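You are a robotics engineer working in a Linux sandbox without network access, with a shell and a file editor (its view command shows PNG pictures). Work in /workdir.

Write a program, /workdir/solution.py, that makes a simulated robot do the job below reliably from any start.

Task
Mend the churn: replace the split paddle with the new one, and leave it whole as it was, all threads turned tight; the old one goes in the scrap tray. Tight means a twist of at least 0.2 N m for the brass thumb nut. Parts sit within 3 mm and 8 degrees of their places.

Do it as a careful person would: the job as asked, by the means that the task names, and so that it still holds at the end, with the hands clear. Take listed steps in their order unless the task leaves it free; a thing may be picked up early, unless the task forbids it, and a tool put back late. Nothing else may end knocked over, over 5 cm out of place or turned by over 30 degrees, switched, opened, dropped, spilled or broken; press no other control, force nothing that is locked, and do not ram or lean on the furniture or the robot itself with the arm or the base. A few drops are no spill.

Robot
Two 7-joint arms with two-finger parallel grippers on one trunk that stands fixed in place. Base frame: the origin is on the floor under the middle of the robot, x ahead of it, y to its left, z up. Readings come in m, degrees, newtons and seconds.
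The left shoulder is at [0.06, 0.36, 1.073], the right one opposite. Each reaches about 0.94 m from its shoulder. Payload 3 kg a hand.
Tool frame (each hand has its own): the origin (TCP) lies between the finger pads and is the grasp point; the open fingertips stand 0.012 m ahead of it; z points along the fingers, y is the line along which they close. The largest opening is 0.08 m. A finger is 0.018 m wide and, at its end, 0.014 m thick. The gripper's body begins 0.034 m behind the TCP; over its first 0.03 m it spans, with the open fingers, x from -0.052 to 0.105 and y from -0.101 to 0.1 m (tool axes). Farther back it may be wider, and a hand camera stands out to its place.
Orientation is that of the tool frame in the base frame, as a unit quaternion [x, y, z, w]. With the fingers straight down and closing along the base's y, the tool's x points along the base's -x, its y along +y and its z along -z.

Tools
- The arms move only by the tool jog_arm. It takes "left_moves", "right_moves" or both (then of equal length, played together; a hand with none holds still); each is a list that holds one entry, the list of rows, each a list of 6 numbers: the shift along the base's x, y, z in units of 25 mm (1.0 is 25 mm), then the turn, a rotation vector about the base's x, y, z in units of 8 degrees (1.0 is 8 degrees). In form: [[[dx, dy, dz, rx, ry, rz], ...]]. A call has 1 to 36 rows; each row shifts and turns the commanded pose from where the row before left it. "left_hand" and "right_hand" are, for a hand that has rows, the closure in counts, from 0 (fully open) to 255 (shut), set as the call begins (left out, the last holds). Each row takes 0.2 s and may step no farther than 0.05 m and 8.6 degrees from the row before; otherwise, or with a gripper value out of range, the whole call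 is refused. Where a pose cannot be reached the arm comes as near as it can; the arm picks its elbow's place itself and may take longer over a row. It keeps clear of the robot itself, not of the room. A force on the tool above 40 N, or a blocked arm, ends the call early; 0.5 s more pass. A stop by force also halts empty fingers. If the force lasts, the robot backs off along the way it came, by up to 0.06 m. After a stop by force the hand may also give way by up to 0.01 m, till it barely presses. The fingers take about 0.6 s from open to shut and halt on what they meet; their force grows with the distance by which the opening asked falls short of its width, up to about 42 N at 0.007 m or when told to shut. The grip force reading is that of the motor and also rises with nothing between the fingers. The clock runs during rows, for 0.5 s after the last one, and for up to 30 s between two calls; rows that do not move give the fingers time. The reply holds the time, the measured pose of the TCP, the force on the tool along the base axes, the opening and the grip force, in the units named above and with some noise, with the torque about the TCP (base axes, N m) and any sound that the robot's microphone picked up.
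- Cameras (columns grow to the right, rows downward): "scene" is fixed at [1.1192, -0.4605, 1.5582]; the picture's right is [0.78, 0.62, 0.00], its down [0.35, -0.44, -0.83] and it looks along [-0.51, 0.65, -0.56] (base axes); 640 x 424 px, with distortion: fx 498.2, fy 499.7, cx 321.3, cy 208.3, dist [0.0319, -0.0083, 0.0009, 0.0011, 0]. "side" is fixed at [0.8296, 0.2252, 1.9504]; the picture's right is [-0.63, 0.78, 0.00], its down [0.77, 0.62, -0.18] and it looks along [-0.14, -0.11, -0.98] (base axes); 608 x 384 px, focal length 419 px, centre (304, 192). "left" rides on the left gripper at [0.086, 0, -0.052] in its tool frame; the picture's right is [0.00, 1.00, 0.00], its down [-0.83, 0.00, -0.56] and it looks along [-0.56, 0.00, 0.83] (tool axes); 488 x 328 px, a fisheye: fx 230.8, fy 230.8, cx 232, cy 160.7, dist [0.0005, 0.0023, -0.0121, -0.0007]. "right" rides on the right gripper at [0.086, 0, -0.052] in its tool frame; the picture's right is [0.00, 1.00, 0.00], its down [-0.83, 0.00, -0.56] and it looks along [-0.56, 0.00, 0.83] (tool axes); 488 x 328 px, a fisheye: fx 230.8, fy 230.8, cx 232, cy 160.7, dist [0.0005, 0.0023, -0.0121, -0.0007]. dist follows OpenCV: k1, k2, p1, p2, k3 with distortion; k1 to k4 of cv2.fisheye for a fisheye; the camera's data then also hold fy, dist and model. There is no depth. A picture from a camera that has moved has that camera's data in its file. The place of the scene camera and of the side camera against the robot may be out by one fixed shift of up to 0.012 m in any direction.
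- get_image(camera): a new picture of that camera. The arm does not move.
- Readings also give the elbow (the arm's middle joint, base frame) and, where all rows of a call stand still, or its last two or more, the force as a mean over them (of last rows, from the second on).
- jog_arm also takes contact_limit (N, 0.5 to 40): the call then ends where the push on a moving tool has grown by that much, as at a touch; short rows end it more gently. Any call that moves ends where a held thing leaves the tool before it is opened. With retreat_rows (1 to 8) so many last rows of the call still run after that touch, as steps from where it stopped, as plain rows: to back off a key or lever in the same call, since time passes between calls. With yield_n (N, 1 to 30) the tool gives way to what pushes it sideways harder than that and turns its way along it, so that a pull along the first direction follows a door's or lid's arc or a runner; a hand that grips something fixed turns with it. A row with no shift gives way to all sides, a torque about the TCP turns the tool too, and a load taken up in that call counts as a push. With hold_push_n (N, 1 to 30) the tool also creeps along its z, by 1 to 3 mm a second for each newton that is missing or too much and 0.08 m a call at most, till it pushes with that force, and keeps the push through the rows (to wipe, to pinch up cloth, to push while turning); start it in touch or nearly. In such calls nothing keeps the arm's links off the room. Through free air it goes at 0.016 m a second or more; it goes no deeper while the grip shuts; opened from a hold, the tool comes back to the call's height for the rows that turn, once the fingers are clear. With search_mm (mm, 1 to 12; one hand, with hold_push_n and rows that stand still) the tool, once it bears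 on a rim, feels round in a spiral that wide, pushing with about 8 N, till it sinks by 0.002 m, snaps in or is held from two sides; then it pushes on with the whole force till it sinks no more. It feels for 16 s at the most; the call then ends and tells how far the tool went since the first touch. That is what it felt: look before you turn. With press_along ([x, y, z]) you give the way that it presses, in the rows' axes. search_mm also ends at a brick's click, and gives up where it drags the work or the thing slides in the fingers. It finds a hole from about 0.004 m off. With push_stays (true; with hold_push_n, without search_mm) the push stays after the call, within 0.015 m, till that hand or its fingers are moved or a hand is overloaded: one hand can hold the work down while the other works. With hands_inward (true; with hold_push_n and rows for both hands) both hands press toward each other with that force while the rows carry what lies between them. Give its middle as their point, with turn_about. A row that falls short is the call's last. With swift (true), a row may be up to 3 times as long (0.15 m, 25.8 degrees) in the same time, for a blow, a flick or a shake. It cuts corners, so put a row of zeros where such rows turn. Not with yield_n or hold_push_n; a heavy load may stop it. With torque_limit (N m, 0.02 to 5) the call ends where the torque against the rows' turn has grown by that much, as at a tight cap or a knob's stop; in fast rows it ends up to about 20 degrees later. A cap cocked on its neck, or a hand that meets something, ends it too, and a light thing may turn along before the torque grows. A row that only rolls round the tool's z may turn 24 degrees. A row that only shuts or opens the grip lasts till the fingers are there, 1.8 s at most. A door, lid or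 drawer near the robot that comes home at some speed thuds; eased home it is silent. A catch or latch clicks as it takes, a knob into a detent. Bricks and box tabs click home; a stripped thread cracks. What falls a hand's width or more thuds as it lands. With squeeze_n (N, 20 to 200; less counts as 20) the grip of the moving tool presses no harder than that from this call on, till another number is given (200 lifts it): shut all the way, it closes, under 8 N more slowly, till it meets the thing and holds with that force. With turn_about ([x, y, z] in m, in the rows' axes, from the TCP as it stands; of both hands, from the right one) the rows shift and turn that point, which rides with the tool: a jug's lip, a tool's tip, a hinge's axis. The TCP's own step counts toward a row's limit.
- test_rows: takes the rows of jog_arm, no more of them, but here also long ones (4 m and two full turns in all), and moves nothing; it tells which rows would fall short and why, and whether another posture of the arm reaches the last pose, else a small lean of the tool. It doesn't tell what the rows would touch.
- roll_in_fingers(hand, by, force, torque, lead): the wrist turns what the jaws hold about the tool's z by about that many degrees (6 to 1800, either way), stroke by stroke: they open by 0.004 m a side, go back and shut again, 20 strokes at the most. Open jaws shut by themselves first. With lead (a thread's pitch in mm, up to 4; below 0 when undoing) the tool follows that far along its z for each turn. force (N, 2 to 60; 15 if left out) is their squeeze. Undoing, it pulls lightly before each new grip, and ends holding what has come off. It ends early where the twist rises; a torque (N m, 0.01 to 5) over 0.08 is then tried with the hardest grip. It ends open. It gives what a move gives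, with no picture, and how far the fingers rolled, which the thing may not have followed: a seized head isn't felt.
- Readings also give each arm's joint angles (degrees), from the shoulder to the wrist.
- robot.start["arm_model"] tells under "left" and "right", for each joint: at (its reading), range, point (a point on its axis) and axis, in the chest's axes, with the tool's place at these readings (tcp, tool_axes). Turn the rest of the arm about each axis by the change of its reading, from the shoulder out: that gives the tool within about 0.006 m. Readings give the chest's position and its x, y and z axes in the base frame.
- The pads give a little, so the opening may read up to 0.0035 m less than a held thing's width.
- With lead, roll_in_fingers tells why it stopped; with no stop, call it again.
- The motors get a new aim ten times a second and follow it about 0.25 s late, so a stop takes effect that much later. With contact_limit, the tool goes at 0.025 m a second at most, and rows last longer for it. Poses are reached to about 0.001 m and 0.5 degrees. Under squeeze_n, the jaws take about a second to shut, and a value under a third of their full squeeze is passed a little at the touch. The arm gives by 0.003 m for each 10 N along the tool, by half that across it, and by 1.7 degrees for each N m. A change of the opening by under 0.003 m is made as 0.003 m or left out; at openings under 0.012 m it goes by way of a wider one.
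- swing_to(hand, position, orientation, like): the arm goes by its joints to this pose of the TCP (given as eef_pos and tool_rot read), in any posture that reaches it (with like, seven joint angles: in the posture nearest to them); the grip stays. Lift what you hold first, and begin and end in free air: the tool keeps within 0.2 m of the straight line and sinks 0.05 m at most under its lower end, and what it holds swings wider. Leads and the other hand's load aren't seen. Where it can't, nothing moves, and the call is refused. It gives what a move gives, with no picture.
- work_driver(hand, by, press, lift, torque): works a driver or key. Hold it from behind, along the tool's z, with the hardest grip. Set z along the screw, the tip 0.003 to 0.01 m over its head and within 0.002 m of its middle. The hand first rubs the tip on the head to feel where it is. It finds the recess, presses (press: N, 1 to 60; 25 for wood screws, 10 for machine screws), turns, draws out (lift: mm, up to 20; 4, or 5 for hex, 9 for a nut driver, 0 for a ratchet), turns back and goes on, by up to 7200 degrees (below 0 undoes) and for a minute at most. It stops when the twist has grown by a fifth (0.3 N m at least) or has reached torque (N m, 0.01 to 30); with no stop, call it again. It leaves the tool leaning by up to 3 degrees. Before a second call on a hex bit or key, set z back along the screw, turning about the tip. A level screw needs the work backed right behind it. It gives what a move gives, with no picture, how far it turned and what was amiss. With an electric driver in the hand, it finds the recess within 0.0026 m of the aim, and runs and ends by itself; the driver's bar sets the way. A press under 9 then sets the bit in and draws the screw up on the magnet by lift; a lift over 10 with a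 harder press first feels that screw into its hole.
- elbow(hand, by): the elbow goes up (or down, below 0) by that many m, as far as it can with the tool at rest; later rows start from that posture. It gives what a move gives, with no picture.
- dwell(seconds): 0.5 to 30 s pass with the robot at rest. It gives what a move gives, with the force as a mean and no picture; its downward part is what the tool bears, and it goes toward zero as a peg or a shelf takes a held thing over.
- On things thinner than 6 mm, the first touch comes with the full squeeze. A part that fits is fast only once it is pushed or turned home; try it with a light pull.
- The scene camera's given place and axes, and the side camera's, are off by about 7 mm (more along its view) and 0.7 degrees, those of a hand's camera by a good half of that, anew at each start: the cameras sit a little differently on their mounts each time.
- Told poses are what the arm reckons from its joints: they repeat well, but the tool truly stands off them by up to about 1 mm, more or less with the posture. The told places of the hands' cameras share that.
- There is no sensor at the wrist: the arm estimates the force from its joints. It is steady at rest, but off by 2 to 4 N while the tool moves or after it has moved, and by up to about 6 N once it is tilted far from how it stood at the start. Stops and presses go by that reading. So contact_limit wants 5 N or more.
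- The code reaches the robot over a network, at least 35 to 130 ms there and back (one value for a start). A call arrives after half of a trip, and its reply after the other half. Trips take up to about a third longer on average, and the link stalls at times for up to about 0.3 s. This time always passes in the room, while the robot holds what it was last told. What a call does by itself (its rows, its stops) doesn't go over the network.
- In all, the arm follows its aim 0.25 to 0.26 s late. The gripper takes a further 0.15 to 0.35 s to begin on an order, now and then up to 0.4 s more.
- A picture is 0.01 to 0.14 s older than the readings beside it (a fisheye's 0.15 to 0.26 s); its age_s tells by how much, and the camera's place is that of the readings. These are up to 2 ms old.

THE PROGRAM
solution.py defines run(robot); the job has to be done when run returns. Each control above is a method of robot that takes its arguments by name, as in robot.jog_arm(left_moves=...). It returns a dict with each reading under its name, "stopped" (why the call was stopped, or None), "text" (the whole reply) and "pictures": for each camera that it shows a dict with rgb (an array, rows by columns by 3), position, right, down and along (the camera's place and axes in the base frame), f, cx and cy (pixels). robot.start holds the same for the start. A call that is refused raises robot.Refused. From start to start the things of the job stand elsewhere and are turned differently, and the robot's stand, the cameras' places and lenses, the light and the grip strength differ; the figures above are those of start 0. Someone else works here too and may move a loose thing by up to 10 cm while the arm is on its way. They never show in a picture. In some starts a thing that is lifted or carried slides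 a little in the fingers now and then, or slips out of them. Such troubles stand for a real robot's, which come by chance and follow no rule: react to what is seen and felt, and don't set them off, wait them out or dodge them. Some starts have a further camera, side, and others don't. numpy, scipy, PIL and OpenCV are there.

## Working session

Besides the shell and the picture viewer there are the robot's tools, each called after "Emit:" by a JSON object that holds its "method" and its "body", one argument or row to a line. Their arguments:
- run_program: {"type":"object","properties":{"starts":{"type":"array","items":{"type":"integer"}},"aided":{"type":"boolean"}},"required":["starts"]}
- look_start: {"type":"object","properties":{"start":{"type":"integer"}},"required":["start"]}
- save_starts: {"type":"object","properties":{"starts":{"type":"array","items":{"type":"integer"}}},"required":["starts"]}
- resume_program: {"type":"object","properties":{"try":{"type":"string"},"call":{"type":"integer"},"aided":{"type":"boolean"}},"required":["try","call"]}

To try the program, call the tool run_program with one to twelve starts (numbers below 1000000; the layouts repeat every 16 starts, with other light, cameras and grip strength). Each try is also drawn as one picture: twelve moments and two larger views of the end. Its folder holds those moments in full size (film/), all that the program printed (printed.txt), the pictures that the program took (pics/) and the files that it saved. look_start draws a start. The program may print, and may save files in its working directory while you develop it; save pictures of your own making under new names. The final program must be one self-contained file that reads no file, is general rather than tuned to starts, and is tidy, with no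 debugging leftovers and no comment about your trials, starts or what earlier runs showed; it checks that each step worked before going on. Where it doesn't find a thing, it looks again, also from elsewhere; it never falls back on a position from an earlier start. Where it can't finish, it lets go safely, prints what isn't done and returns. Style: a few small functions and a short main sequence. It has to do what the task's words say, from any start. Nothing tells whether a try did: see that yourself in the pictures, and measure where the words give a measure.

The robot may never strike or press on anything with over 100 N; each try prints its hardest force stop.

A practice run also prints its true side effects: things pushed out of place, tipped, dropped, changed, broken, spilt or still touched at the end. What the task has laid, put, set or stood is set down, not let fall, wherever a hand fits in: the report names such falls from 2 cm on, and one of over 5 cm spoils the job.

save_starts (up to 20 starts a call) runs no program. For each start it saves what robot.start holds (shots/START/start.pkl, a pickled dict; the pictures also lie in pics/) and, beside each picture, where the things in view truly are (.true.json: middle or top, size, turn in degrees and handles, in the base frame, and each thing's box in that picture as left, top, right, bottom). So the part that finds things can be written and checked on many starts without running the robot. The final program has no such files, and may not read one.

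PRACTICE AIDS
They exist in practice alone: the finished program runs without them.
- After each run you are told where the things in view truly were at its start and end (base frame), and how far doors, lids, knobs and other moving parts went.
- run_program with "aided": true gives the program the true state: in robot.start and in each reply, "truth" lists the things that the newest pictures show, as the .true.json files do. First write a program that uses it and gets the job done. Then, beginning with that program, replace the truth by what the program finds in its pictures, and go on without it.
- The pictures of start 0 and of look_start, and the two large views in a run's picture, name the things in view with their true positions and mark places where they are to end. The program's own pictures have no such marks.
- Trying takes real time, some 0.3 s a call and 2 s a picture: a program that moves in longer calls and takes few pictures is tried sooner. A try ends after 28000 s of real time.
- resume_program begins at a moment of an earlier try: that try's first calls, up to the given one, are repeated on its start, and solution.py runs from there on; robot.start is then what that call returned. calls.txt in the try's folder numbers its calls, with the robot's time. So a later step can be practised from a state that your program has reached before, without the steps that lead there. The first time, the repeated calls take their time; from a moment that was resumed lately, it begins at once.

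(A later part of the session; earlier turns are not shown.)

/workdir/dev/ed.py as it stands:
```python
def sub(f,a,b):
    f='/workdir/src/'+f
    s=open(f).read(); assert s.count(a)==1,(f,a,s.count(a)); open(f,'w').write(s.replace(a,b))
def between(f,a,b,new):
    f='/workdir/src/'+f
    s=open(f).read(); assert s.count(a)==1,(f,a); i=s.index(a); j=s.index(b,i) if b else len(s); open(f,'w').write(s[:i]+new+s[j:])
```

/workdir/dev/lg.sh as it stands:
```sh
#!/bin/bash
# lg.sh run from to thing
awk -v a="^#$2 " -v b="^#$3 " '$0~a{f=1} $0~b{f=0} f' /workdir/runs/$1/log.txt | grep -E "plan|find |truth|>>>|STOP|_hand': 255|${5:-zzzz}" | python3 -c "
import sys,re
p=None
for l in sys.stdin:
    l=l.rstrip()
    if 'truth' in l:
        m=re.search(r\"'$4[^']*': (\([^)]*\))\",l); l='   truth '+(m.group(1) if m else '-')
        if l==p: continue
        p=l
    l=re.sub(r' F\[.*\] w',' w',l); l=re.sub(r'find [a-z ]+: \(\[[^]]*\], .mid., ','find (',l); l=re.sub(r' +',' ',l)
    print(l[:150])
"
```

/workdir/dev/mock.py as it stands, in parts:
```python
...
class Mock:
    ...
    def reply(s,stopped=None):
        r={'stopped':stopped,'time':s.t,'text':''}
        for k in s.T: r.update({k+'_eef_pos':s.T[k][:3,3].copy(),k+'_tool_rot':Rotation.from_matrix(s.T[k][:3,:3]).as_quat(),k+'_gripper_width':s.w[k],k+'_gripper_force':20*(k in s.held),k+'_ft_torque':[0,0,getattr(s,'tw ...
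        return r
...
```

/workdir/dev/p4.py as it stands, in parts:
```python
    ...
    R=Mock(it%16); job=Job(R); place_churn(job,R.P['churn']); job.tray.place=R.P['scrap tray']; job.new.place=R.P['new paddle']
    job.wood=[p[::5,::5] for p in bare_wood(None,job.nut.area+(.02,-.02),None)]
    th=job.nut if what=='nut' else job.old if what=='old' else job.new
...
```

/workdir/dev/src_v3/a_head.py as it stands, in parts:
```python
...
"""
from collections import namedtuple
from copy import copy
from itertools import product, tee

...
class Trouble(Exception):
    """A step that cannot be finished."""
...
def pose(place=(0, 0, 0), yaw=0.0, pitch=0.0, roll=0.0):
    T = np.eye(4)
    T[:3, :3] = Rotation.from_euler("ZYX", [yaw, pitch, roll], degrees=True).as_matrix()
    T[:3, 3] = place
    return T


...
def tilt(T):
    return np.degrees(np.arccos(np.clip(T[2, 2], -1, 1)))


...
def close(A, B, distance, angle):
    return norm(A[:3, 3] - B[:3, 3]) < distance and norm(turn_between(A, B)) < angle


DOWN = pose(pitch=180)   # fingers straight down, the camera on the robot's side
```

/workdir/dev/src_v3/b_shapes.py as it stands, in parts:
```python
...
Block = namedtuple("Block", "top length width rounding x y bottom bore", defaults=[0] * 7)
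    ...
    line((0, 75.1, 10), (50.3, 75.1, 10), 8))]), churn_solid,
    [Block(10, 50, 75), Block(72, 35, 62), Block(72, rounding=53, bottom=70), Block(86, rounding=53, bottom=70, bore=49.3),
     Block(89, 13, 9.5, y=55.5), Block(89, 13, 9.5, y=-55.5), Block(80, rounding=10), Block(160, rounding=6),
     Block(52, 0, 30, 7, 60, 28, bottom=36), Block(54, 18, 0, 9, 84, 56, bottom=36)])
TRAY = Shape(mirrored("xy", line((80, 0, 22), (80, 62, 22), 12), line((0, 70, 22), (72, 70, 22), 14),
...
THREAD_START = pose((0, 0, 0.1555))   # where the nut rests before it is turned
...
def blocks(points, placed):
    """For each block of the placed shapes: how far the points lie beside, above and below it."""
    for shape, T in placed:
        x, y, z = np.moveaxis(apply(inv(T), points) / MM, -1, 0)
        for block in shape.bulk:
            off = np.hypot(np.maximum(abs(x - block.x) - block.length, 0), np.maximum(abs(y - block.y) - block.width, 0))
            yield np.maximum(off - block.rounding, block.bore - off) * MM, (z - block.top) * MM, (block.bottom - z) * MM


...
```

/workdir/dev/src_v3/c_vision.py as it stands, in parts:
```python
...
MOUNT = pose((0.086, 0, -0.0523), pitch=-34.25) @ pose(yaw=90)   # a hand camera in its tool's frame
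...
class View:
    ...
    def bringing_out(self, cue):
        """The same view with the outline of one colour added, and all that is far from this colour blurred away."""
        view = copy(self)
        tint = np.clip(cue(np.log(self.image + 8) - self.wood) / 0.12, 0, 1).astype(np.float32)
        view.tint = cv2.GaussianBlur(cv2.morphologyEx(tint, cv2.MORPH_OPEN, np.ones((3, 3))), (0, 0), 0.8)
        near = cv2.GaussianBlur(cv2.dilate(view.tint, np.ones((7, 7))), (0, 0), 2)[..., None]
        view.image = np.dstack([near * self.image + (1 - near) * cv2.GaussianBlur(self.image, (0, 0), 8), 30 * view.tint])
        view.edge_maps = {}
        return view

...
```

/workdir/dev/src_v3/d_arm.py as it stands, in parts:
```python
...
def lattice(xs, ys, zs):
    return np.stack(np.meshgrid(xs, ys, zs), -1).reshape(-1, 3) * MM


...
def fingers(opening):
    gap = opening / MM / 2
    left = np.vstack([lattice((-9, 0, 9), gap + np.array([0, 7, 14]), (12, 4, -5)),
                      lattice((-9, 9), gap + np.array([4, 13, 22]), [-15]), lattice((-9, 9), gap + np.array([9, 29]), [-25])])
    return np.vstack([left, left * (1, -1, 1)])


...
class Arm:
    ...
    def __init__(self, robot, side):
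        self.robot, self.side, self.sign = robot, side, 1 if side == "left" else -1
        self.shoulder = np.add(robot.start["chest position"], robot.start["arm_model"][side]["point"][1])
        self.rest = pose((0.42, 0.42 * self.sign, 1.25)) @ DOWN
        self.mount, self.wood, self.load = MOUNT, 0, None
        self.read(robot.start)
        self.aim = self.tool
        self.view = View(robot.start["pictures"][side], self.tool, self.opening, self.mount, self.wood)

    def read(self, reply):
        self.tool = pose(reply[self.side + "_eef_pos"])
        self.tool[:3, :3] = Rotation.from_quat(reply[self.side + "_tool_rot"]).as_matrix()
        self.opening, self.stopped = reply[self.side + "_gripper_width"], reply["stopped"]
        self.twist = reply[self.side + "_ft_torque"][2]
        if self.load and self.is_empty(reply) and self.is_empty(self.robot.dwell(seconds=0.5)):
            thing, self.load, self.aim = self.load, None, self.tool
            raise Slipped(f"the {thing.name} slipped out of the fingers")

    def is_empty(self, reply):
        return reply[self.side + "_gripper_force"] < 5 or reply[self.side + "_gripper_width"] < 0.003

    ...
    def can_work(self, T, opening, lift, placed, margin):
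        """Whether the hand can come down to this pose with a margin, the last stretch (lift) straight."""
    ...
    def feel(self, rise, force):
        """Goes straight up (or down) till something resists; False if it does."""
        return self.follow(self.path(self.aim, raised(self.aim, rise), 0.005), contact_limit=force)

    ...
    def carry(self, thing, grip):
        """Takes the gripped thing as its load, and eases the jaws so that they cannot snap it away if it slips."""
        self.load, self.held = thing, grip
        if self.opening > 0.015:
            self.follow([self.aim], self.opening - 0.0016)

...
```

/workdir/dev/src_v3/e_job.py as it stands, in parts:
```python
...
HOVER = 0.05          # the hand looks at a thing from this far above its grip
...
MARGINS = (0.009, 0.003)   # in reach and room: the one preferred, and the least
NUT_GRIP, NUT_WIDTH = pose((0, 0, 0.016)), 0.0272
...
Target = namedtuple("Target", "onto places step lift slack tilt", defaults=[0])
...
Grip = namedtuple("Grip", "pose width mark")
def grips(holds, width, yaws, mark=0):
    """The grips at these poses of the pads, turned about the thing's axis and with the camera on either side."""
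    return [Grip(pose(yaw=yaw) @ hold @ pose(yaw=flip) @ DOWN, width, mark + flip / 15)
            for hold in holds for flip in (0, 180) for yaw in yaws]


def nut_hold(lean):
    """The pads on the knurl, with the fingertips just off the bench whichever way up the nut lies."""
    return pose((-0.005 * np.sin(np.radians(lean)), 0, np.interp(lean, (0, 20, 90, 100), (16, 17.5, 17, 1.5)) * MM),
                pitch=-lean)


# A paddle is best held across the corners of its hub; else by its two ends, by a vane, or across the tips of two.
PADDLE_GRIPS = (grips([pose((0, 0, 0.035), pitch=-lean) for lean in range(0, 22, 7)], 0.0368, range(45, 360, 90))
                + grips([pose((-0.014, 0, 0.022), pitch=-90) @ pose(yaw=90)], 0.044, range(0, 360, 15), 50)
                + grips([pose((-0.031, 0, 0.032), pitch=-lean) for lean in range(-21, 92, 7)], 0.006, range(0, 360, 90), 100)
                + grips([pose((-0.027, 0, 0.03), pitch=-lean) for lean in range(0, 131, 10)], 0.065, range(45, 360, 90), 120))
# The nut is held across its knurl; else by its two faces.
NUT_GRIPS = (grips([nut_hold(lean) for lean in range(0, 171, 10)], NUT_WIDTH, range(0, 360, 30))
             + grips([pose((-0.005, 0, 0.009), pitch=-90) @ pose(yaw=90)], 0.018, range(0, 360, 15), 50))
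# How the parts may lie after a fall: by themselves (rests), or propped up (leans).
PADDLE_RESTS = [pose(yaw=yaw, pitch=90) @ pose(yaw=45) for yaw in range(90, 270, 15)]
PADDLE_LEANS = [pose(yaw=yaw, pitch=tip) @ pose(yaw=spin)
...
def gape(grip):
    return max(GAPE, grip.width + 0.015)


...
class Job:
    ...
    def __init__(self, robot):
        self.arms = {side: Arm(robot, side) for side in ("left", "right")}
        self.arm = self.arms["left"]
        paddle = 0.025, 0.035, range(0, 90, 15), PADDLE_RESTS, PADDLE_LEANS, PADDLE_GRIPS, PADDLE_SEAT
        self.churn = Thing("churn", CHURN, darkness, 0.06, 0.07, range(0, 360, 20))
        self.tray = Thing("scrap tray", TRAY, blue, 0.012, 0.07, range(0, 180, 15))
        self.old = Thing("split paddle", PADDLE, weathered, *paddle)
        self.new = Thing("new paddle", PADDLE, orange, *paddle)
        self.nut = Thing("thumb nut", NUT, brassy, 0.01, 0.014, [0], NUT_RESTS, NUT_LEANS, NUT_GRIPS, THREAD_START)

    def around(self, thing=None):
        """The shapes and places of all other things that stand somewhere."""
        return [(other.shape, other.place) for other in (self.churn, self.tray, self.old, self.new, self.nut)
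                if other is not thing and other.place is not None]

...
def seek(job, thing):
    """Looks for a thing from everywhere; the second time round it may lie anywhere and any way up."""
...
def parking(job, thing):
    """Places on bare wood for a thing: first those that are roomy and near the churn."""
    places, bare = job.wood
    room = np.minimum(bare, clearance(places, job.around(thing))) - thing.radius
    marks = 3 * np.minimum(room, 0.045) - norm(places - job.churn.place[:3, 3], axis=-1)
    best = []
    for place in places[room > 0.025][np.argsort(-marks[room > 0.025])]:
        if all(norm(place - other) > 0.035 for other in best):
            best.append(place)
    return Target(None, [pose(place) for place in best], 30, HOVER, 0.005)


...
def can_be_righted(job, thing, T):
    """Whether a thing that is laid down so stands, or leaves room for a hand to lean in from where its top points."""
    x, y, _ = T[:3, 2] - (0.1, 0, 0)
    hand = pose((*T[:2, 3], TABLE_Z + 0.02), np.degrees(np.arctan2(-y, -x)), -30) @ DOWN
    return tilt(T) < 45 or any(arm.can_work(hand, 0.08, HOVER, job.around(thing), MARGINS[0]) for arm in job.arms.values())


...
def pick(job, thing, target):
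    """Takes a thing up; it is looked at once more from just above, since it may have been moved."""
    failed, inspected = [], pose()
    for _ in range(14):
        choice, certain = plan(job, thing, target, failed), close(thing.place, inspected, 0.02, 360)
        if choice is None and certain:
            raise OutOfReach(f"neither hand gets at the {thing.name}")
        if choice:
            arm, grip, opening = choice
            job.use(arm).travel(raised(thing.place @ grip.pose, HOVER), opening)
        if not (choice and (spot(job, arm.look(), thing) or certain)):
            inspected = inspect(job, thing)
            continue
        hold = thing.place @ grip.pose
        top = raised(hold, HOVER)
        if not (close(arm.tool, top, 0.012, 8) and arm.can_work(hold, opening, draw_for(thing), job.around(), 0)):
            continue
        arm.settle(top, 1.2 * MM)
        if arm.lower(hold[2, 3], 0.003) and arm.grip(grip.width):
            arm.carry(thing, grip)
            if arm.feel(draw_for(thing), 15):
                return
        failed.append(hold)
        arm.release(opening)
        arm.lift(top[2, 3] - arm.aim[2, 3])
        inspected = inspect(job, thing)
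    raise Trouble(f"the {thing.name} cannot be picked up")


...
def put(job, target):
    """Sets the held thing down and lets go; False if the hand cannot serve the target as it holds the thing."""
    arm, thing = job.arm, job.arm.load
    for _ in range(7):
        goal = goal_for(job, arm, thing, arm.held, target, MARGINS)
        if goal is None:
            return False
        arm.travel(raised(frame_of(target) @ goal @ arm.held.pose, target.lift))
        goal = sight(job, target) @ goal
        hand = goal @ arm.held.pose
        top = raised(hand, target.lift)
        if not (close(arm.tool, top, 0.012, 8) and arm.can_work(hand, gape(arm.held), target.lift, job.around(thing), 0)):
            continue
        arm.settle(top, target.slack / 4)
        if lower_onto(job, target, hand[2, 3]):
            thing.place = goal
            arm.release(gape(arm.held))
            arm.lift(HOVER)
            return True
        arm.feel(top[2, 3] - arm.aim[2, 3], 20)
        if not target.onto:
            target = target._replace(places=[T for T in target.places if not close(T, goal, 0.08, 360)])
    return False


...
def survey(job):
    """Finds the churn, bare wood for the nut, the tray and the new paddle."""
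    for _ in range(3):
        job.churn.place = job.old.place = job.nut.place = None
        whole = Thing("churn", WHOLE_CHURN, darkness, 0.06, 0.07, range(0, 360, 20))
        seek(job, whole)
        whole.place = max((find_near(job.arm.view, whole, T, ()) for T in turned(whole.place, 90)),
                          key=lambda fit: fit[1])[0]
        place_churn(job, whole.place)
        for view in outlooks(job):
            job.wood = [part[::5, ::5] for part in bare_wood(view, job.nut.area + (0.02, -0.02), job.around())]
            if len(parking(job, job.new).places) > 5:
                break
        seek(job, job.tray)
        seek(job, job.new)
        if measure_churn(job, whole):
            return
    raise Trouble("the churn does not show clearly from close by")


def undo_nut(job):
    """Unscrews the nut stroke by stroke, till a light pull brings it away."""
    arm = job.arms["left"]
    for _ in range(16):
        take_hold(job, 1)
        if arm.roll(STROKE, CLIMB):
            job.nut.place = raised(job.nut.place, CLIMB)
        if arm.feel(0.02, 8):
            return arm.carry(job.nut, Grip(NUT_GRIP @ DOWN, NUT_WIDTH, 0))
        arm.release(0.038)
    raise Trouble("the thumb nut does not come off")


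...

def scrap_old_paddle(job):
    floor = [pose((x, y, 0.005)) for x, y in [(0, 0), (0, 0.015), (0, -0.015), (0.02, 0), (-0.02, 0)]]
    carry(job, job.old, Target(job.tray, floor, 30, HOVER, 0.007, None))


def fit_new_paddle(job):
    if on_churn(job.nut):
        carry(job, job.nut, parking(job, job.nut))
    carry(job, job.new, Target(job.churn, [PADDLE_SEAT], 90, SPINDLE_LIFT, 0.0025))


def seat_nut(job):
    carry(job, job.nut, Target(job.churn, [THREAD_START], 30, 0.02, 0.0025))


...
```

```bash
cd /workdir; for a in "20 86 112 new" "38 57 76 thumb" "42 88 104 new" "43 108 126 thumb" "57 70 100 split"; do set -- $a; echo "== $1"; dev/lg.sh 029_start$1 $2 $3 $4 | cut -c1-135 | head -16; done
```

```text
== 20
#87 t161.5 R jog_ n14 d[-122.2,230.9,126.1,0.0,0.0,-24.1] {} -> [736.5,-56.4,1070.7,-33.9,-0.2,-0.2] w0.0357 g0.0 q7 57.8 STOP stopped 
>>> the new paddle slipped out of the fingers; looking for it
 truth ([0.689, -0.24, 0.882], -162.0, 180)
 find ([686.7, -244.4, 881.6], 'tilt 0') support 0.91 cpu 8.1
 plan right w 0.0368 open 0.054 hand [686.7, -244.4, 894.6, -27.6, 0.0, 0.0] cpu 0.0
 find ([688.6, -240.9, 882.0], 'tilt 0') support 0.77 cpu 6.7
#95 t187.1 R jog_ n1 d[0.0,0.0,0.0,0.0,0.0,0.0] {'right_hand': 255} -> [688.7,-240.9,893.8,-27.4,-0.1,0.2] w0.0369 g42.8 q7 36.4
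 truth ([0.68, 0.05, 1.056], 180.0, 179)
#102 t201.3 R jog_ n15 d[0.0,0.0,-73.2,-0.0,-0.0,-0.0] {'contact_limit': 8} -> [680.0,49.4,998.0,-45.8,1.0,0.6] w0.0369 g21.3 q7 78.9 S
 truth ([0.68, 0.05, 0.986], 179.0, 180)
 find ([679.6, 49.7, 986.0], 'tilt 0') support 0.73 cpu 0.1
 plan left w 0.0272 open 0.054 hand [655.9, -140.4, 875.4, 0.0, 0.0, 0.0] cpu 0.1
 find ([620.1, -208.5, 868.2], 'tilt 0') support 0.87 cpu 0.8
 plan right w 0.0272 open 0.054 hand [620.1, -208.5, 875.2, 0.0, 0.0, 0.0] cpu 0.1
 find ([611.2, -226.7, 869.4], 'tilt 0') support 0.83 cpu 0.8
 plan left w 0.0272 open 0.054 hand [610.4, -226.7, 877.2, 0.0, -10.0, 0.0] cpu 0.1
== 38
#58 t102.7 L jog_ n12 d[-22.5,-149.7,-127.5,-0.2,-0.2,-23.7] {} -> [658.5,1.2,969.6,59.9,0.3,0.0] w0.0256 g0.1 q7 91.3 STOP stopped in 
>>> the thumb nut slipped out of the fingers; looking for it
 truth ([0.659, 0.002, 0.869], 79.0, 0)
 find ([659.8, 3.5, 867.9], 'tilt 0') support 0.88 cpu 3.4
 plan left w 0.0272 open 0.054 hand [659.8, 3.5, 874.9, 30.0, 0.0, 0.0] cpu 0.1
 truth ([0.671, -0.075, 0.869], 78.0, 0)
 find ([666.2, -39.9, 868.5], 'tilt 0') support 0.92 cpu 3.5
 plan left w 0.0272 open 0.054 hand [666.2, -39.9, 875.5, 0.0, 0.0, 0.0] cpu 0.1
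 truth ([0.675, -0.096, 0.869], 79.0, 0)
 find ([675.7, -96.0, 868.5], 'tilt 0') support 0.86 cpu 3.2
 plan left w 0.0272 open 0.054 hand [675.7, -96.0, 875.5, 0.0, 0.0, 0.0] cpu 0.1
 find ([675.6, -95.5, 869.5], 'tilt 0') support 0.91 cpu 4.0
#70 t134.6 L jog_ n1 d[0.0,0.0,0.0,0.0,0.0,0.0] {'left_hand': 255} -> [675.8,-95.6,875.9,-0.1,0.1,0.1] w0.027 g35.1 q7 39.8
 truth ([0.657, -0.001, 0.918], 138.0, 0)
== 42
#90 t171.2 R jog_ n16 d[23.1,333.3,123.8,0.1,-0.0,22.7] {} -> [665.1,-106.3,1068.7,30.9,-6.9,-0.1] w0.0348 g0.0 q7 -7.2 STOP stopped in
>>> the new paddle slipped out of the fingers; looking for it
 truth ([0.685, -0.133, 0.882], -131.0, 0)
 find ([684.9, -134.1, 880.6], 'tilt 1') support 0.84 cpu 7.7
 plan left w 0.0368 open 0.054 hand [684.7, -134.1, 893.6, 4.2, -0.9, -0.1] cpu 0.1
 find ([686.0, -132.7, 881.5], 'tilt 1') support 0.78 cpu 8.7
#100 t206.0 L jog_ n1 d[0.0,0.0,0.0,0.0,0.0,0.0] {'left_hand': 255} -> [686.1,-132.8,894.2,4.2,-1.2,-0.4] w0.0367 g37.9 q7 47.0
== 43
#109 t207.2 L jog_ n11 d[17.8,166.4,125.5,-0.2,-0.0,0.5] {} -> [673.9,18.6,1051.0,30.3,-0.2,-0.3] w0.0262 g0.1 q7 62.7 STOP stopped in 
>>> the thumb nut slipped out of the fingers; looking for it
 truth ([0.663, -0.035, 0.869], 68.0, 0)
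 find ([664.9, -34.4, 869.2], 'tilt 0') support 0.88 cpu 3.0
 plan left w 0.0272 open 0.054 hand [664.9, -34.4, 876.2, 60.0, 0.0, 0.0] cpu 0.1
 find ([664.1, -33.7, 869.2], 'tilt 0') support 0.92 cpu 3.1
#117 t223.8 L jog_ n1 d[0.0,0.0,0.0,0.0,0.0,0.0] {'left_hand': 255} -> [664.7,-34.0,875.8,59.9,-0.2,-0.1] w0.027 g38.6 q7 96.2
 truth ([0.679, 0.099, 1.045], 69.0, 0)
#123 t233.2 L jog_ n5 d[0.0,0.0,-22.9,0.0,-0.0,0.0] {'contact_limit': 8} -> [681.2,101.5,1030.5,60.3,0.5,0.0] w0.0274 g20.4 q7 83.5 STO
== 57
#71 t128.8 L jog_ n14 d[0.0,0.0,70.0,-0.0,-0.0,0.0] {'contact_limit': 15} -> [680.2,49.9,1039.0,-44.9,0.0,0.1] w0.035 g0.0 q7 -14.9 STO
>>> the split paddle slipped out of the fingers; looking for it
 truth ([0.68, 0.05, 0.986], -90.0, 0)
 find ([680.3, 49.4, 986.6], 'tilt 0') support 0.71 cpu 10.1
 plan left w 0.0368 open 0.054 hand [680.3, 49.4, 999.6, 44.9, 0.0, 0.0] cpu 0.1
 find ([680.5, 50.2, 986.2], 'tilt 0') support 0.68 cpu 9.8
#79 t160.2 L jog_ n1 d[0.0,0.0,0.0,0.0,0.0,0.0] {'left_hand': 255} -> [680.4,50.4,998.6,44.9,-0.2,-0.1] w0.0369 g43.1 q7 71.5
 truth ([0.743, 0.23, 0.935], -96.0, 0)
 find ([748.0, 231.2, 869.3], 'tilt 0') support 0.79 cpu 0.1
#85 t172.9 L jog_ n11 d[0.0,0.0,-52.6,0.0,-0.0,0.0] {'contact_limit': 8} -> [749.5,232.7,898.5,38.8,-0.1,-0.1] w0.0369 g21.4 q7 47.9 ST
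 truth ([0.749, 0.232, 0.886], -96.0, 0)
 find ([748.9, 232.2, 886.4], 'tilt 0') support 0.67 cpu 0.1
 plan right w 0.0368 open 0.054 hand [849.6, -29.3, 895.2, 33.9, -21.0, 0.0] cpu 0.1
 find ([850.5, -30.1, 881.2], 'tilt 0') support 0.78 cpu 0.1
#96 t192.5 R jog_ n1 d[0.0,0.0,0.0,0.0,0.0,0.0] {'right_hand': 255} -> [850.0,-30.2,893.9,34.9,-20.8,0.1] w0.0369 g43.0 q7 -13.2
```

```bash
cd /workdir; grep -h -o "heard: [a-z ,]*" runs/0[12]*/log.txt | sort | uniq -c; python3 - <<'E'
exec(open('/workdir/dev/ed.py').read())
sub('a_head.py','from collections import namedtuple\n','from collections import namedtuple\nfrom contextlib import suppress\n')
# line lengths
sub('b_shapes.py','''    [Block(10, 50, 75), Block(72, 35, 62), Block(72, rounding=53, bottom=70), Block(86, rounding=53, bottom=70, bore=49.3),
     Block(89, 13, 9.5, y=55.5), Block(89, 13, 9.5, y=-55.5), Block(80, rounding=10), Block(160, rounding=6),
     Block(52, 0, 30, 7, 60, 28, bottom=36), Block(54, 18, 0, 9, 84, 56, bottom=36)])''',
'''    [Block(10, 50, 75), Block(72, 35, 62),                                                  # foot and posts
     Block(72, rounding=53, bottom=70), Block(86, rounding=53, bottom=70, bore=49.3),       # lid
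     Block(89, 13, 9.5, y=55.5), Block(89, 13, 9.5, y=-55.5),                               # clamps
     Block(80, rounding=10), Block(160, rounding=6),                                        # spindle
     Block(52, 0, 30, 7, 60, 28, bottom=36), Block(54, 18, 0, 9, 84, 56, bottom=36)])       # crank''')
sub('b_shapes.py','''            off = np.hypot(np.maximum(abs(x - block.x) - block.length, 0), np.maximum(abs(y - block.y) - block.width, 0))
''','''            off = np.hypot(np.maximum(abs(x - block.x) - block.length, 0),
                           np.maximum(abs(y - block.y) - block.width, 0))
''')
sub('c_vision.py','''        view.image = np.dstack([near * self.image + (1 - near) * cv2.GaussianBlur(self.image, (0, 0), 8), 30 * view.tint])
''','''        softened = near * self.image + (1 - near) * cv2.GaussianBlur(self.image, (0, 0), 8)
        view.image = np.dstack([softened, 30 * view.tint])
''')
sub('d_arm.py','''                      lattice((-9, 9), gap + np.array([4, 13, 22]), [-15]), lattice((-9, 9), gap + np.array([9, 29]), [-25])])''',
'''                      lattice((-9, 9), gap + np.array([4, 13, 22]), [-15]),
                      lattice((-9, 9), gap + np.array([9, 29]), [-25])])''')
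sub('d_arm.py','''        self.mount, self.wood, self.load = MOUNT, 0, None
''','''        self.mount, self.wood = MOUNT, 0      # its camera's place, and the bench's colour in that camera
        self.load, self.held = None, None     # the thing that it carries, and the grip on it
''')
sub('d_arm.py','''        self.twist = reply[self.side + "_ft_torque"][2]
        if self.load and self.is_empty(reply) and self.is_empty(self.robot.dwell(seconds=0.5)):''',
'''        self.twist, self.empty = reply[self.side + "_ft_torque"][2], self.is_empty(reply)
        if self.load and self.empty and self.is_empty(self.robot.dwell(seconds=0.5)):''')
between('e_job.py','PADDLE_GRIPS = (','# The nut is held','''PADDLE_GRIPS = (
    grips([pose((0, 0, 0.035), pitch=-lean) for lean in range(0, 22, 7)], 0.0368, range(45, 360, 90))
    + grips([pose((-0.014, 0, 0.022), pitch=-90) @ pose(yaw=90)], 0.044, range(0, 360, 15), 50)
    + grips([pose((-0.031, 0, 0.032), pitch=-lean) for lean in range(-21, 92, 7)], 0.006, range(0, 360, 90), 100)
    + grips([pose((-0.027, 0, 0.03), pitch=-lean) for lean in range(0, 131, 10)], 0.065, range(45, 360, 90), 120))
''')
between('e_job.py','NUT_GRIPS = (','# How the parts may lie','''NUT_GRIPS = (
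    grips([nut_hold(lean) for lean in range(0, 171, 10)], NUT_WIDTH, range(0, 360, 30))
    + grips([pose((-0.005, 0, 0.009), pitch=-90) @ pose(yaw=90)], 0.018, range(0, 360, 15), 50))
''')
sub('e_job.py','''    return tilt(T) < 45 or any(arm.can_work(hand, 0.08, HOVER, job.around(thing), MARGINS[0]) for arm in job.arms.values())''',
'''    return tilt(T) < 45 or any(arm.can_work(hand, 0.08, HOVER, job.around(thing), MARGINS[0])
                               for arm in job.arms.values())''')
sub('e_job.py','''        if not (close(arm.tool, top, 0.012, 8) and arm.can_work(hand, gape(arm.held), target.lift, job.around(thing), 0)):
''','''        if not (close(arm.tool, top, 0.012, 8)
                and arm.can_work(hand, gape(arm.held), target.lift, job.around(thing), 0)):
''')
sub('e_job.py','''NUT_GRIPS, THREAD_START)
''','''NUT_GRIPS, THREAD_START)
        self.bare = None   # places on the bench, and how much bare wood lies around each
''')
sub('e_job.py','places, bare = job.wood','places, bare = job.bare')
sub('e_job.py','job.wood = [part','job.bare = [part')
sub('e_job.py','''        if arm.feel(0.02, 8):
            return arm.carry(job.nut, Grip(NUT_GRIP @ DOWN, NUT_WIDTH, 0))
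''','''        if arm.feel(0.02, 8) or arm.empty:
            with suppress(Slipped):   # the next step looks for a nut that is not in the hand
                arm.carry(job.nut, Grip(NUT_GRIP @ DOWN, NUT_WIDTH, 0))
            return
''')
between('e_job.py','def scrap_old_paddle(job):','def fit_new_paddle','''def scrap_old_paddle(job):
    """Sets the split paddle down in the tray, and sees that the tray is still under it."""
    floor = [pose((x, y, 0.005)) for x, y in [(0, 0), (0, 0.015), (0, -0.015), (0.02, 0), (-0.02, 0)]]
    for _ in range(3):
        carry(job, job.old, Target(job.tray, floor, 30, HOVER, 0.007, None))
        seek(job, job.tray)
        if close(job.old.place, job.tray.place, 0.065, 360):
            return
    raise Trouble("the split paddle does not stay in the scrap tray")


''')
sub('e_job.py','''def fit_new_paddle(job):
''','''def fit_new_paddle(job):
    """Sets the new paddle on the spindle, once the nut is out of its way."""
''')
sub('e_job.py','''def seat_nut(job):
''','''def seat_nut(job):
    """Sets the nut on the start of its thread."""
''')
E
sed -i 's/job\.wood=/job.bare=/' dev/p4.py dev/p6.py; grep -ln "job.wood" dev/*.py; awk 'length>120{print FILENAME":"FNR": "length}' src/*.py; dev/build.sh dev; python3 dev/mock.py 16 r 2>&1 | grep -v "^The" | tail -16
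```

```text
    109 heard: thud
      1 heard: thud 
      7 heard: thud, thud
      3 heard: thud, thud, thud
      6 heard: thud, thud, thud, thud
dev/solution_v1.py
dev/t18.py
1418 solution.py
0 churn [0.73 0.05] rel [ 0.008 -0.189] ('right', 7, 0.0368) t 295 calls 130 pics 14 room 0.012 cpu 2.2 []
1 churn [0.73 0.15] rel [ 0.111 -0.116] ('left', 14, 0.0368) t 286 calls 129 pics 14 room 0.010 cpu 2.1 []
2 churn [0.68 0.05] rel [-0.011 -0.216] ('left', 7, 0.0368) t 284 calls 128 pics 14 room 0.012 cpu 2.2 []
3 churn [0.68 0.15] rel [ 0.213 -0.134] ('right', 28, 0.006) t 294 calls 129 pics 14 room 0.004 cpu 2.6 []
4 churn [0.68 0.05] rel [ 0.142 -0.255] ('right', 0, 0.0368) t 306 calls 132 pics 14 room 0.012 cpu 2.3 []
5 churn [0.68 0.05] rel [ 0.067 -0.141] ('right', 0, 0.0368) t 294 calls 130 pics 14 room 0.010 cpu 2.2 []
6 churn [0.68 0.15] rel [ 0.045 -0.33 ] ('right', 14, 0.0368) t 306 calls 132 pics 14 room 0.012 cpu 2.5 []
7 churn [0.68 0.1 ] rel [ 0.07  -0.261] ('right', 7, 0.0368) t 293 calls 130 pics 14 room 0.012 cpu 2.2 []
8 churn [0.63 0.2 ] rel [ 0.101 -0.01 ] ('left', 14, 0.0368) t 288 calls 129 pics 14 room 0.006 cpu 2.4 []
9 churn [0.68 0.05] rel [ 0.126 -0.11 ] ('right', 7, 0.0368) t 288 calls 130 pics 14 room 0.010 cpu 2.3 []
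10 churn [0.68 0.1 ] rel [ 0.066 -0.277] ('right', 7, 0.0368) t 294 calls 130 pics 14 room 0.012 cpu 2.2 []
11 churn [0.68 0.1 ] rel [ 0.217 -0.15 ] ('right', 28, 0.006) t 293 calls 129 pics 14 room 0.012 cpu 2.2 []
12 churn [0.63 0.2 ] rel [ 0.033 -0.157] ('right', 14, 0.0368) t 295 calls 130 pics 14 room 0.012 cpu 2.2 []
13 churn [0.68 0.05] rel [ 0.03  -0.161] ('right', 0, 0.0368) t 289 calls 130 pics 14 room 0.012 cpu 2.1 []
14 churn [0.68 0.05] rel [ 0.007 -0.177] ('left', 7, 0.0368) t 286 calls 128 pics 14 room 0.009 cpu 2.0 []
15 churn [0.68 0.05] rel [ 0.113 -0.251] ('right', 0, 0.0368) t 305 calls 132 pics 14 room 0.012 cpu 2.4 []
```

Emit:
{"method": "run_program", "body": {
  "starts": [60,61,62,63,64,65,66,67,68,69,70,71],
  "aided": true
}}

```text
start 60: the program ran to its end; ended at 317 s after 181 calls; force stops 0; side effects: none; picture: runs/030_start60/film.png
truly, at the start (base frame, m): new paddle middle [0.65, 0.087, 0.882], turned 140.0 degrees; brass thumb nut middle [0.63, 0.2, 1.017], turned -90.0 degrees; split paddle middle [0.63, 0.2, 0.986], turned -90.0 degrees; scrap tray top [0.743, 0.461, 0.864], turned -67.0 degrees
truly, at the end (base frame, m): new paddle middle [0.63, 0.2, 0.986], turned 90.0 degrees; brass thumb nut middle [0.63, 0.2, 1.017], turned -60.0 degrees; split paddle middle [0.745, 0.46, 0.886], turned -97.0 degrees; scrap tray top [0.743, 0.461, 0.864], turned -67.0 degrees
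truly, parts that move: ripening tomato tray slides from 0 (shut) to 270 (open) mm: 0 at the start, 0 to 0 on the way, 0 at the end; keeper tray slides from 0 (shut) to 270 (open) mm: 0.1 at the start, 0.1 to 0.1 on the way, 0.1 at the end; pippin tray slides from 0 (shut) to 270 (open) mm: 0 at the start, 0 to 0 on the way, 0 at the end; pearmain tray slides from 0 (shut) to 270 (open) mm: 0 at the start, 0 to 0 on the way, 0 at the end
#178 The thumb nut is home and stands a twist of 0.29 N m.
#178 The churn is mended.
robot time 316.8

start 61: the program ran to its end; ended at 303 s after 178 calls; force stops 0; side effects: none; picture: runs/030_start61/film.png
truly, at the start (base frame, m): new paddle middle [0.755, -0.086, 0.882], turned 110.0 degrees; brass thumb nut middle [0.68, 0.05, 1.017], turned -90.0 degrees; split paddle middle [0.68, 0.05, 0.986], turned -90.0 degrees; scrap tray top [0.7, 0.244, 0.864], turned -74.0 degrees; scrap tray middle [0.7, 0.244, 0.871], turned -74.0 degrees
truly, at the end (base frame, m): new paddle middle [0.68, 0.05, 0.986], turned 90.0 degrees; brass thumb nut middle [0.68, 0.05, 1.017], turned 79.0 degrees; split paddle middle [0.702, 0.244, 0.886], turned -104.0 degrees; scrap tray top [0.7, 0.244, 0.864], turned -74.0 degrees
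truly, parts that move: ripening tomato tray slides from 0 (shut) to 270 (open) mm: 0 at the start, 0 to 0 on the way, 0 at the end; keeper tray slides from 0 (shut) to 270 (open) mm: 0.1 at the start, 0.1 to 0.1 on the way, 0.1 at the end; winter lemon tray slides from 0 (shut) to 270 (open) mm: 0 at the start, 0 to 0 on the way, 0 at the end; early quince tray slides from 0 (shut) to 270 (open) mm: 0 at the start, 0 to 0 on the way, 0 at the end; pippin tray slides from 0 (shut) to 270 (open) mm: 0 at the start, 0 to 0 on the way, 0 at the end; pearmain tray slides from 0 (shut) to 270 (open) mm: 0 at the start, 0 to 0 on the way, 0 at the end; produce scale pan slides from -1 (shut) to 14 (open) mm: 0 at the start, 0 to 0 on the way, 0 at the end
#175 The thumb nut is home and stands a twist of 0.54 N m.
#175 The churn is mended.
robot time 302.6

start 62: the program ran to its end; ended at 325 s after 187 calls; force stops 0; side effects: none; picture: runs/030_start62/film.png
truly, at the start (base frame, m): new paddle middle [0.657, -0.218, 0.882], turned -62.0 degrees; brass thumb nut middle [0.68, 0.05, 1.017], turned -90.0 degrees; split paddle middle [0.68, 0.05, 0.986], turned -90.0 degrees; scrap tray top [0.794, 0.23, 0.864], turned -85.0 degrees
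truly, at the end (base frame, m): new paddle middle [0.68, 0.05, 0.986], turned -90.0 degrees; brass thumb nut middle [0.68, 0.05, 1.017], turned -40.0 degrees; split paddle middle [0.796, 0.228, 0.886], turned -84.0 degrees; scrap tray top [0.794, 0.23, 0.864], turned -85.0 degrees
truly, parts that move: keeper tray slides from 0 (shut) to 270 (open) mm: 0.1 at the start, 0.1 to 0.1 on the way, 0.1 at the end; ripening tomato tray slides from 0 (shut) to 270 (open) mm: 0 at the start, 0 to 0 on the way, 0 at the end; pippin tray slides from 0 (shut) to 270 (open) mm: 0 at the start, 0 to 0 on the way, 0 at the end; pearmain tray slides from 0 (shut) to 270 (open) mm: 0 at the start, 0 to 0 on the way, 0 at the end; produce scale pan slides from -1 (shut) to 14 (open) mm: 0 at the start, 0 to 0 on the way, 0 at the end; winter lemon tray slides from 0 (shut) to 270 (open) mm: 0 at the start, 0 to 0 on the way, 0 at the end
#184 The thumb nut is home and stands a twist of 0.30 N m.
#184 The churn is mended.
robot time 324.7

start 63: the program ran to its end; ended at 328 s after 191 calls; force stops 0; side effects: none; picture: runs/030_start63/film.png
truly, at the start (base frame, m): new paddle middle [0.735, -0.247, 0.882], turned -126.0 degrees; brass thumb nut middle [0.68, 0.05, 1.017], turned -90.0 degrees; split paddle middle [0.68, 0.05, 0.986], turned -90.0 degrees; scrap tray top [0.689, 0.312, 0.864], turned -91.0 degrees; scrap tray middle [0.689, 0.312, 0.871], turned -91.0 degrees
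truly, at the end (base frame, m): new paddle middle [0.68, 0.05, 0.986], turned -90.0 degrees; brass thumb nut middle [0.68, 0.05, 1.017], turned -53.0 degrees; split paddle middle [0.691, 0.311, 0.886], turned -91.0 degrees; scrap tray top [0.689, 0.312, 0.864], turned -91.0 degrees
truly, parts that move: ripening tomato tray slides from 0 (shut) to 270 (open) mm: 0 at the start, 0 to 0 on the way, 0 at the end; keeper tray slides from 0 (shut) to 270 (open) mm: 0.1 at the start, 0.1 to 0.1 on the way, 0.1 at the end; pippin tray slides from 0 (shut) to 270 (open) mm: 0 at the start, 0 to 0 on the way, 0 at the end; pearmain tray slides from 0 (shut) to 270 (open) mm: 0 at the start, 0 to 0 on the way, 0 at the end; winter lemon tray slides from 0 (shut) to 270 (open) mm: 0 at the start, 0 to 0 on the way, 0 at the end; early quince tray slides from 0 (shut) to 270 (open) mm: 0 at the start, 0 to 0 on the way, 0 at the end
#62 the thumb nut slipped out of the fingers; looking for it
#188 The thumb nut is home and stands a twist of 0.38 N m.
#188 The churn is mended.
robot time 327.6

start 64: the program ran to its end; ended at 309 s after 179 calls; force stops 0; side effects: none; picture: runs/030_start64/film.png
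truly, at the start (base frame, m): new paddle middle [0.77, -0.102, 0.882], turned -137.0 degrees; brass thumb nut middle [0.73, 0.05, 1.017], turned -90.0 degrees; split paddle middle [0.73, 0.05, 0.986], turned -90.0 degrees; scrap tray top [0.826, 0.339, 0.864], turned -118.0 degrees
truly, at the end (base frame, m): new paddle middle [0.73, 0.05, 0.986], turned -180.0 degrees; brass thumb nut middle [0.73, 0.05, 1.017], turned 69.0 degrees; split paddle middle [0.828, 0.338, 0.886], turned -88.0 degrees; scrap tray top [0.826, 0.339, 0.864], turned -118.0 degrees
truly, parts that move: ripening tomato tray slides from 0 (shut) to 270 (open) mm: 0 at the start, 0 to 0 on the way, 0 at the end; keeper tray slides from 0 (shut) to 270 (open) mm: 0.1 at the start, 0.1 to 0.1 on the way, 0.1 at the end; pippin tray slides from 0 (shut) to 270 (open) mm: 0 at the start, 0 to 0 on the way, 0 at the end; pearmain tray slides from 0 (shut) to 270 (open) mm: 0 at the start, 0 to 0 on the way, 0 at the end; winter lemon tray slides from 0 (shut) to 270 (open) mm: 0 at the start, 0 to 0 on the way, 0 at the end; early quince tray slides from 0 (shut) to 270 (open) mm: 0 at the start, 0 to 0 on the way, 0 at the end
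#176 The thumb nut is home and stands a twist of 0.42 N m.
#176 The churn is mended.
robot time 308.8

start 65: the program ran to its end; ended at 309 s after 173 calls; force stops 0; side effects: none; picture: runs/030_start65/film.png
truly, at the start (base frame, m): new paddle middle [0.755, 0.025, 0.882], turned -69.0 degrees; brass thumb nut middle [0.73, 0.15, 1.017], turned -90.0 degrees; split paddle middle [0.73, 0.15, 0.986], turned -90.0 degrees; scrap tray top [0.784, 0.35, 0.864], turned -79.0 degrees
truly, at the end (base frame, m): new paddle middle [0.73, 0.15, 0.986], turned -89.0 degrees; brass thumb nut middle [0.73, 0.15, 1.017], turned 66.0 degrees; split paddle middle [0.784, 0.35, 0.886], turned -79.0 degrees; scrap tray top [0.784, 0.35, 0.864], turned -79.0 degrees
truly, parts that move: ripening tomato tray slides from 0 (shut) to 270 (open) mm: 0 at the start, 0 to 0 on the way, 0 at the end; keeper tray slides from 0 (shut) to 270 (open) mm: 0.1 at the start, 0.1 to 0.1 on the way, 0.1 at the end; winter lemon tray slides from 0 (shut) to 270 (open) mm: 0 at the start, 0 to 0 on the way, 0 at the end; early quince tray slides from 0 (shut) to 270 (open) mm: 0 at the start, 0 to 0 on the way, 0 at the end; pippin tray slides from 0 (shut) to 270 (open) mm: 0 at the start, 0 to 0 on the way, 0 at the end; pearmain tray slides from 0 (shut) to 270 (open) mm: 0 at the start, 0 to 0 on the way, 0 at the end
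#170 The thumb nut is home and stands a twist of 0.60 N m.
#170 The churn is mended.
robot time 309.1

start 66: the program ran to its end; ended at 310 s after 185 calls; force stops 0; side effects: none; picture: runs/030_start66/film.png
truly, at the start (base frame, m): new paddle middle [0.733, -0.116, 0.882], turned -20.0 degrees; brass thumb nut middle [0.68, 0.05, 1.017], turned -90.0 degrees; split paddle middle [0.68, 0.05, 0.986], turned -90.0 degrees; scrap tray top [0.814, 0.224, 0.864], turned -108.0 degrees; scrap tray middle [0.814, 0.224, 0.871], turned -108.0 degrees
truly, at the end (base frame, m): new paddle middle [0.68, 0.05, 0.986], turned 0.0 degrees; brass thumb nut middle [0.68, 0.05, 1.017], turned -37.0 degrees; split paddle middle [0.815, 0.222, 0.886], turned -78.0 degrees; scrap tray top [0.814, 0.224, 0.864], turned -108.0 degrees
truly, parts that move: ripening tomato tray slides from 0 (shut) to 270 (open) mm: 0 at the start, 0 to 0 on the way, 0 at the end; keeper tray slides from 0 (shut) to 270 (open) mm: 0.1 at the start, 0.1 to 0.1 on the way, 0.1 at the end; pippin tray slides from 0 (shut) to 270 (open) mm: 0 at the start, 0 to 0 on the way, 0 at the end; pearmain tray slides from 0 (shut) to 270 (open) mm: 0 at the start, 0 to 0 on the way, 0 at the end; produce scale pan slides from -1 (shut) to 14 (open) mm: 0 at the start, 0 to 0 on the way, 0 at the end; winter lemon tray slides from 0 (shut) to 270 (open) mm: 0 at the start, 0 to 0 on the way, 0 at the end; early quince tray slides from 0 (shut) to 270 (open) mm: 0 at the start, 0 to 0 on the way, 0 at the end
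#182 The thumb nut is home and stands a twist of 0.32 N m.
#182 The churn is mended.
robot time 310.3

start 67: the program ran to its end; ended at 314 s after 178 calls; force stops 0; side effects: none; picture: runs/030_start67/film.png
truly, at the start (base frame, m): new paddle middle [0.813, 0.051, 0.882], turned 109.0 degrees; brass thumb nut middle [0.68, 0.15, 1.017], turned -90.0 degrees; split paddle middle [0.68, 0.15, 0.986], turned -90.0 degrees; scrap tray top [0.761, 0.354, 0.864], turned -58.0 degrees
truly, at the end (base frame, m): new paddle middle [0.68, 0.15, 0.986], turned -180.0 degrees; brass thumb nut middle [0.68, 0.15, 1.017], turned 60.0 degrees; split paddle middle [0.763, 0.353, 0.886], turned -88.0 degrees; scrap tray top [0.761, 0.354, 0.864], turned -58.0 degrees
truly, parts that move: keeper tray slides from 0 (shut) to 270 (open) mm: 0.1 at the start, 0.1 to 0.1 on the way, 0.1 at the end; ripening tomato tray slides from 0 (shut) to 270 (open) mm: 0 at the start, 0 to 0 on the way, 0 at the end; winter lemon tray slides from 0 (shut) to 270 (open) mm: 0 at the start, 0 to 0 on the way, 0 at the end; early quince tray slides from 0 (shut) to 270 (open) mm: 0 at the start, 0 to 0 on the way, 0 at the end; pippin tray slides from 0 (shut) to 270 (open) mm: 0 at the start, 0 to 0 on the way, 0 at the end; pearmain tray slides from 0 (shut) to 270 (open) mm: 0 at the start, 0 to 0 on the way, 0 at the end; produce scale pan slides from -1 (shut) to 14 (open) mm: 0 at the start, 0 to 0 on the way, 0 at the end
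#175 The thumb nut is home and stands a twist of 0.50 N m.
#175 The churn is mended.
robot time 314.1

start 68: the program ran to its end; ended at 378 s after 194 calls; force stops 0; side effects: none; picture: runs/030_start68/film.png
truly, at the start (base frame, m): new paddle middle [0.802, -0.18, 0.882], turned 114.0 degrees; brass thumb nut middle [0.68, 0.05, 1.017], turned -90.0 degrees; split paddle middle [0.68, 0.05, 0.986], turned -90.0 degrees; scrap tray top [0.697, 0.249, 0.864], turned -93.0 degrees
truly, at the end (base frame, m): new paddle middle [0.68, 0.05, 0.986], turned 90.0 degrees; brass thumb nut middle [0.68, 0.05, 1.017], turned 80.0 degrees; split paddle middle [0.698, 0.246, 0.897], turned -70.0 degrees; scrap tray top [0.697, 0.249, 0.864], turned -93.0 degrees
truly, parts that move: ripening tomato tray slides from 0 (shut) to 270 (open) mm: 0 at the start, 0 to 0 on the way, 0 at the end; keeper tray slides from 0 (shut) to 270 (open) mm: 0.1 at the start, 0.1 to 0.1 on the way, 0.1 at the end; winter lemon tray slides from 0 (shut) to 270 (open) mm: 0 at the start, 0 to 0 on the way, 0 at the end; early quince tray slides from 0 (shut) to 270 (open) mm: 0 at the start, 0 to 0 on the way, 0 at the end; pippin tray slides from 0 (shut) to 270 (open) mm: 0 at the start, 0 to 0 on the way, 0 at the end; pearmain tray slides from 0 (shut) to 270 (open) mm: 0 at the start, 0 to 0 on the way, 0 at the end; produce scale pan slides from -1 (shut) to 14 (open) mm: 0 at the start, 0 to 0 on the way, 0 at the end
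#71 the split paddle slipped out of the fingers; looking for it
#85 the split paddle slipped out of the fingers; looking for it
#191 The thumb nut is home and stands a twist of 0.43 N m.
#191 The churn is mended.
robot time 377.9

start 69: the program ran to its end; ended at 324 s after 200 calls; force stops 0; side effects: none; picture: runs/030_start69/film.png
truly, at the start (base frame, m): new paddle middle [0.67, -0.081, 0.882], turned 50.0 degrees; brass thumb nut middle [0.68, 0.05, 1.017], turned -90.0 degrees; split paddle middle [0.68, 0.05, 0.986], turned -90.0 degrees; scrap tray top [0.761, 0.342, 0.864], turned -101.0 degrees
truly, at the end (base frame, m): new paddle middle [0.68, 0.05, 0.986], turned 90.0 degrees; brass thumb nut middle [0.68, 0.05, 1.017], turned -39.0 degrees; split paddle middle [0.761, 0.342, 0.886], turned -101.0 degrees; scrap tray top [0.761, 0.342, 0.864], turned -101.0 degrees
truly, parts that move: ripening tomato tray slides from 0 (shut) to 270 (open) mm: 0 at the start, 0 to 0 on the way, 0 at the end; keeper tray slides from 0 (shut) to 270 (open) mm: 0.1 at the start, 0.1 to 0.1 on the way, 0.1 at the end; pippin tray slides from 0 (shut) to 270 (open) mm: 0 at the start, 0 to 0 on the way, 0 at the end; pearmain tray slides from 0 (shut) to 270 (open) mm: 0 at the start, 0 to 0 on the way, 0 at the end; winter lemon tray slides from 0 (shut) to 270 (open) mm: 0 at the start, 0 to 0 on the way, 0 at the end; early quince tray slides from 0 (shut) to 270 (open) mm: 0 at the start, 0 to 0 on the way, 0 at the end
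#197 The thumb nut is home and stands a twist of 0.49 N m.
#197 The churn is mended.
robot time 323.5

start 70: the program ran to its end; ended at 298 s after 167 calls; force stops 0; side effects: none; picture: runs/030_start70/film.png
truly, at the start (base frame, m): new paddle middle [0.747, -0.127, 0.882], turned -144.0 degrees; brass thumb nut middle [0.68, 0.15, 1.017], turned -90.0 degrees; split paddle middle [0.68, 0.15, 0.986], turned -90.0 degrees; scrap tray top [0.753, 0.389, 0.864], turned -99.0 degrees
truly, at the end (base frame, m): new paddle middle [0.68, 0.15, 0.986], turned 180.0 degrees; brass thumb nut middle [0.68, 0.15, 1.017], turned -50.0 degrees; split paddle middle [0.756, 0.391, 0.886], turned -99.0 degrees; scrap tray top [0.753, 0.389, 0.864], turned -99.0 degrees
truly, parts that move: ripening tomato tray slides from 0 (shut) to 270 (open) mm: 0 at the start, 0 to 0 on the way, 0 at the end; keeper tray slides from 0 (shut) to 270 (open) mm: 0.1 at the start, 0.1 to 0.1 on the way, 0.1 at the end; winter lemon tray slides from 0 (shut) to 270 (open) mm: 0 at the start, 0 to 0 on the way, 0 at the end; early quince tray slides from 0 (shut) to 270 (open) mm: 0 at the start, 0 to 0 on the way, 0 at the end; pippin tray slides from 0 (shut) to 270 (open) mm: 0 at the start, 0 to 0 on the way, 0 at the end; pearmain tray slides from 0 (shut) to 270 (open) mm: 0 at the start, 0 to 0 on the way, 0 at the end
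#164 The thumb nut is home and stands a twist of 0.55 N m.
#164 The churn is mended.
robot time 298.1

start 71: the program ran to its end; ended at 302 s after 184 calls; force stops 0; side effects: none; picture: runs/030_start71/film.png
truly, at the start (base frame, m): new paddle middle [0.762, -0.095, 0.882], turned 129.0 degrees; brass thumb nut middle [0.68, 0.1, 1.017], turned -90.0 degrees; split paddle middle [0.68, 0.1, 0.986], turned -90.0 degrees; scrap tray top [0.788, 0.341, 0.864], turned -51.0 degrees
truly, at the end (base frame, m): new paddle middle [0.68, 0.1, 0.986], turned 90.0 degrees; brass thumb nut middle [0.68, 0.1, 1.017], turned 79.0 degrees; split paddle middle [0.791, 0.341, 0.886], turned -81.0 degrees; scrap tray top [0.788, 0.341, 0.864], turned -51.0 degrees
truly, parts that move: ripening tomato tray slides from 0 (shut) to 270 (open) mm: 0 at the start, 0 to 0 on the way, 0 at the end; keeper tray slides from 0 (shut) to 270 (open) mm: 0.1 at the start, 0.1 to 0.1 on the way, 0.1 at the end; pippin tray slides from 0 (shut) to 270 (open) mm: 0 at the start, 0 to 0 on the way, 0 at the end; pearmain tray slides from 0 (shut) to 270 (open) mm: 0 at the start, 0 to 0 on the way, 0 at the end; winter lemon tray slides from 0 (shut) to 270 (open) mm: 0 at the start, 0 to 0 on the way, 0 at the end; early quince tray slides from 0 (shut) to 270 (open) mm: 0 at the start, 0 to 0 on the way, 0 at the end
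#181 The thumb nut is home and stands a twist of 0.37 N m.
#181 The churn is mended.
robot time 301.7
```

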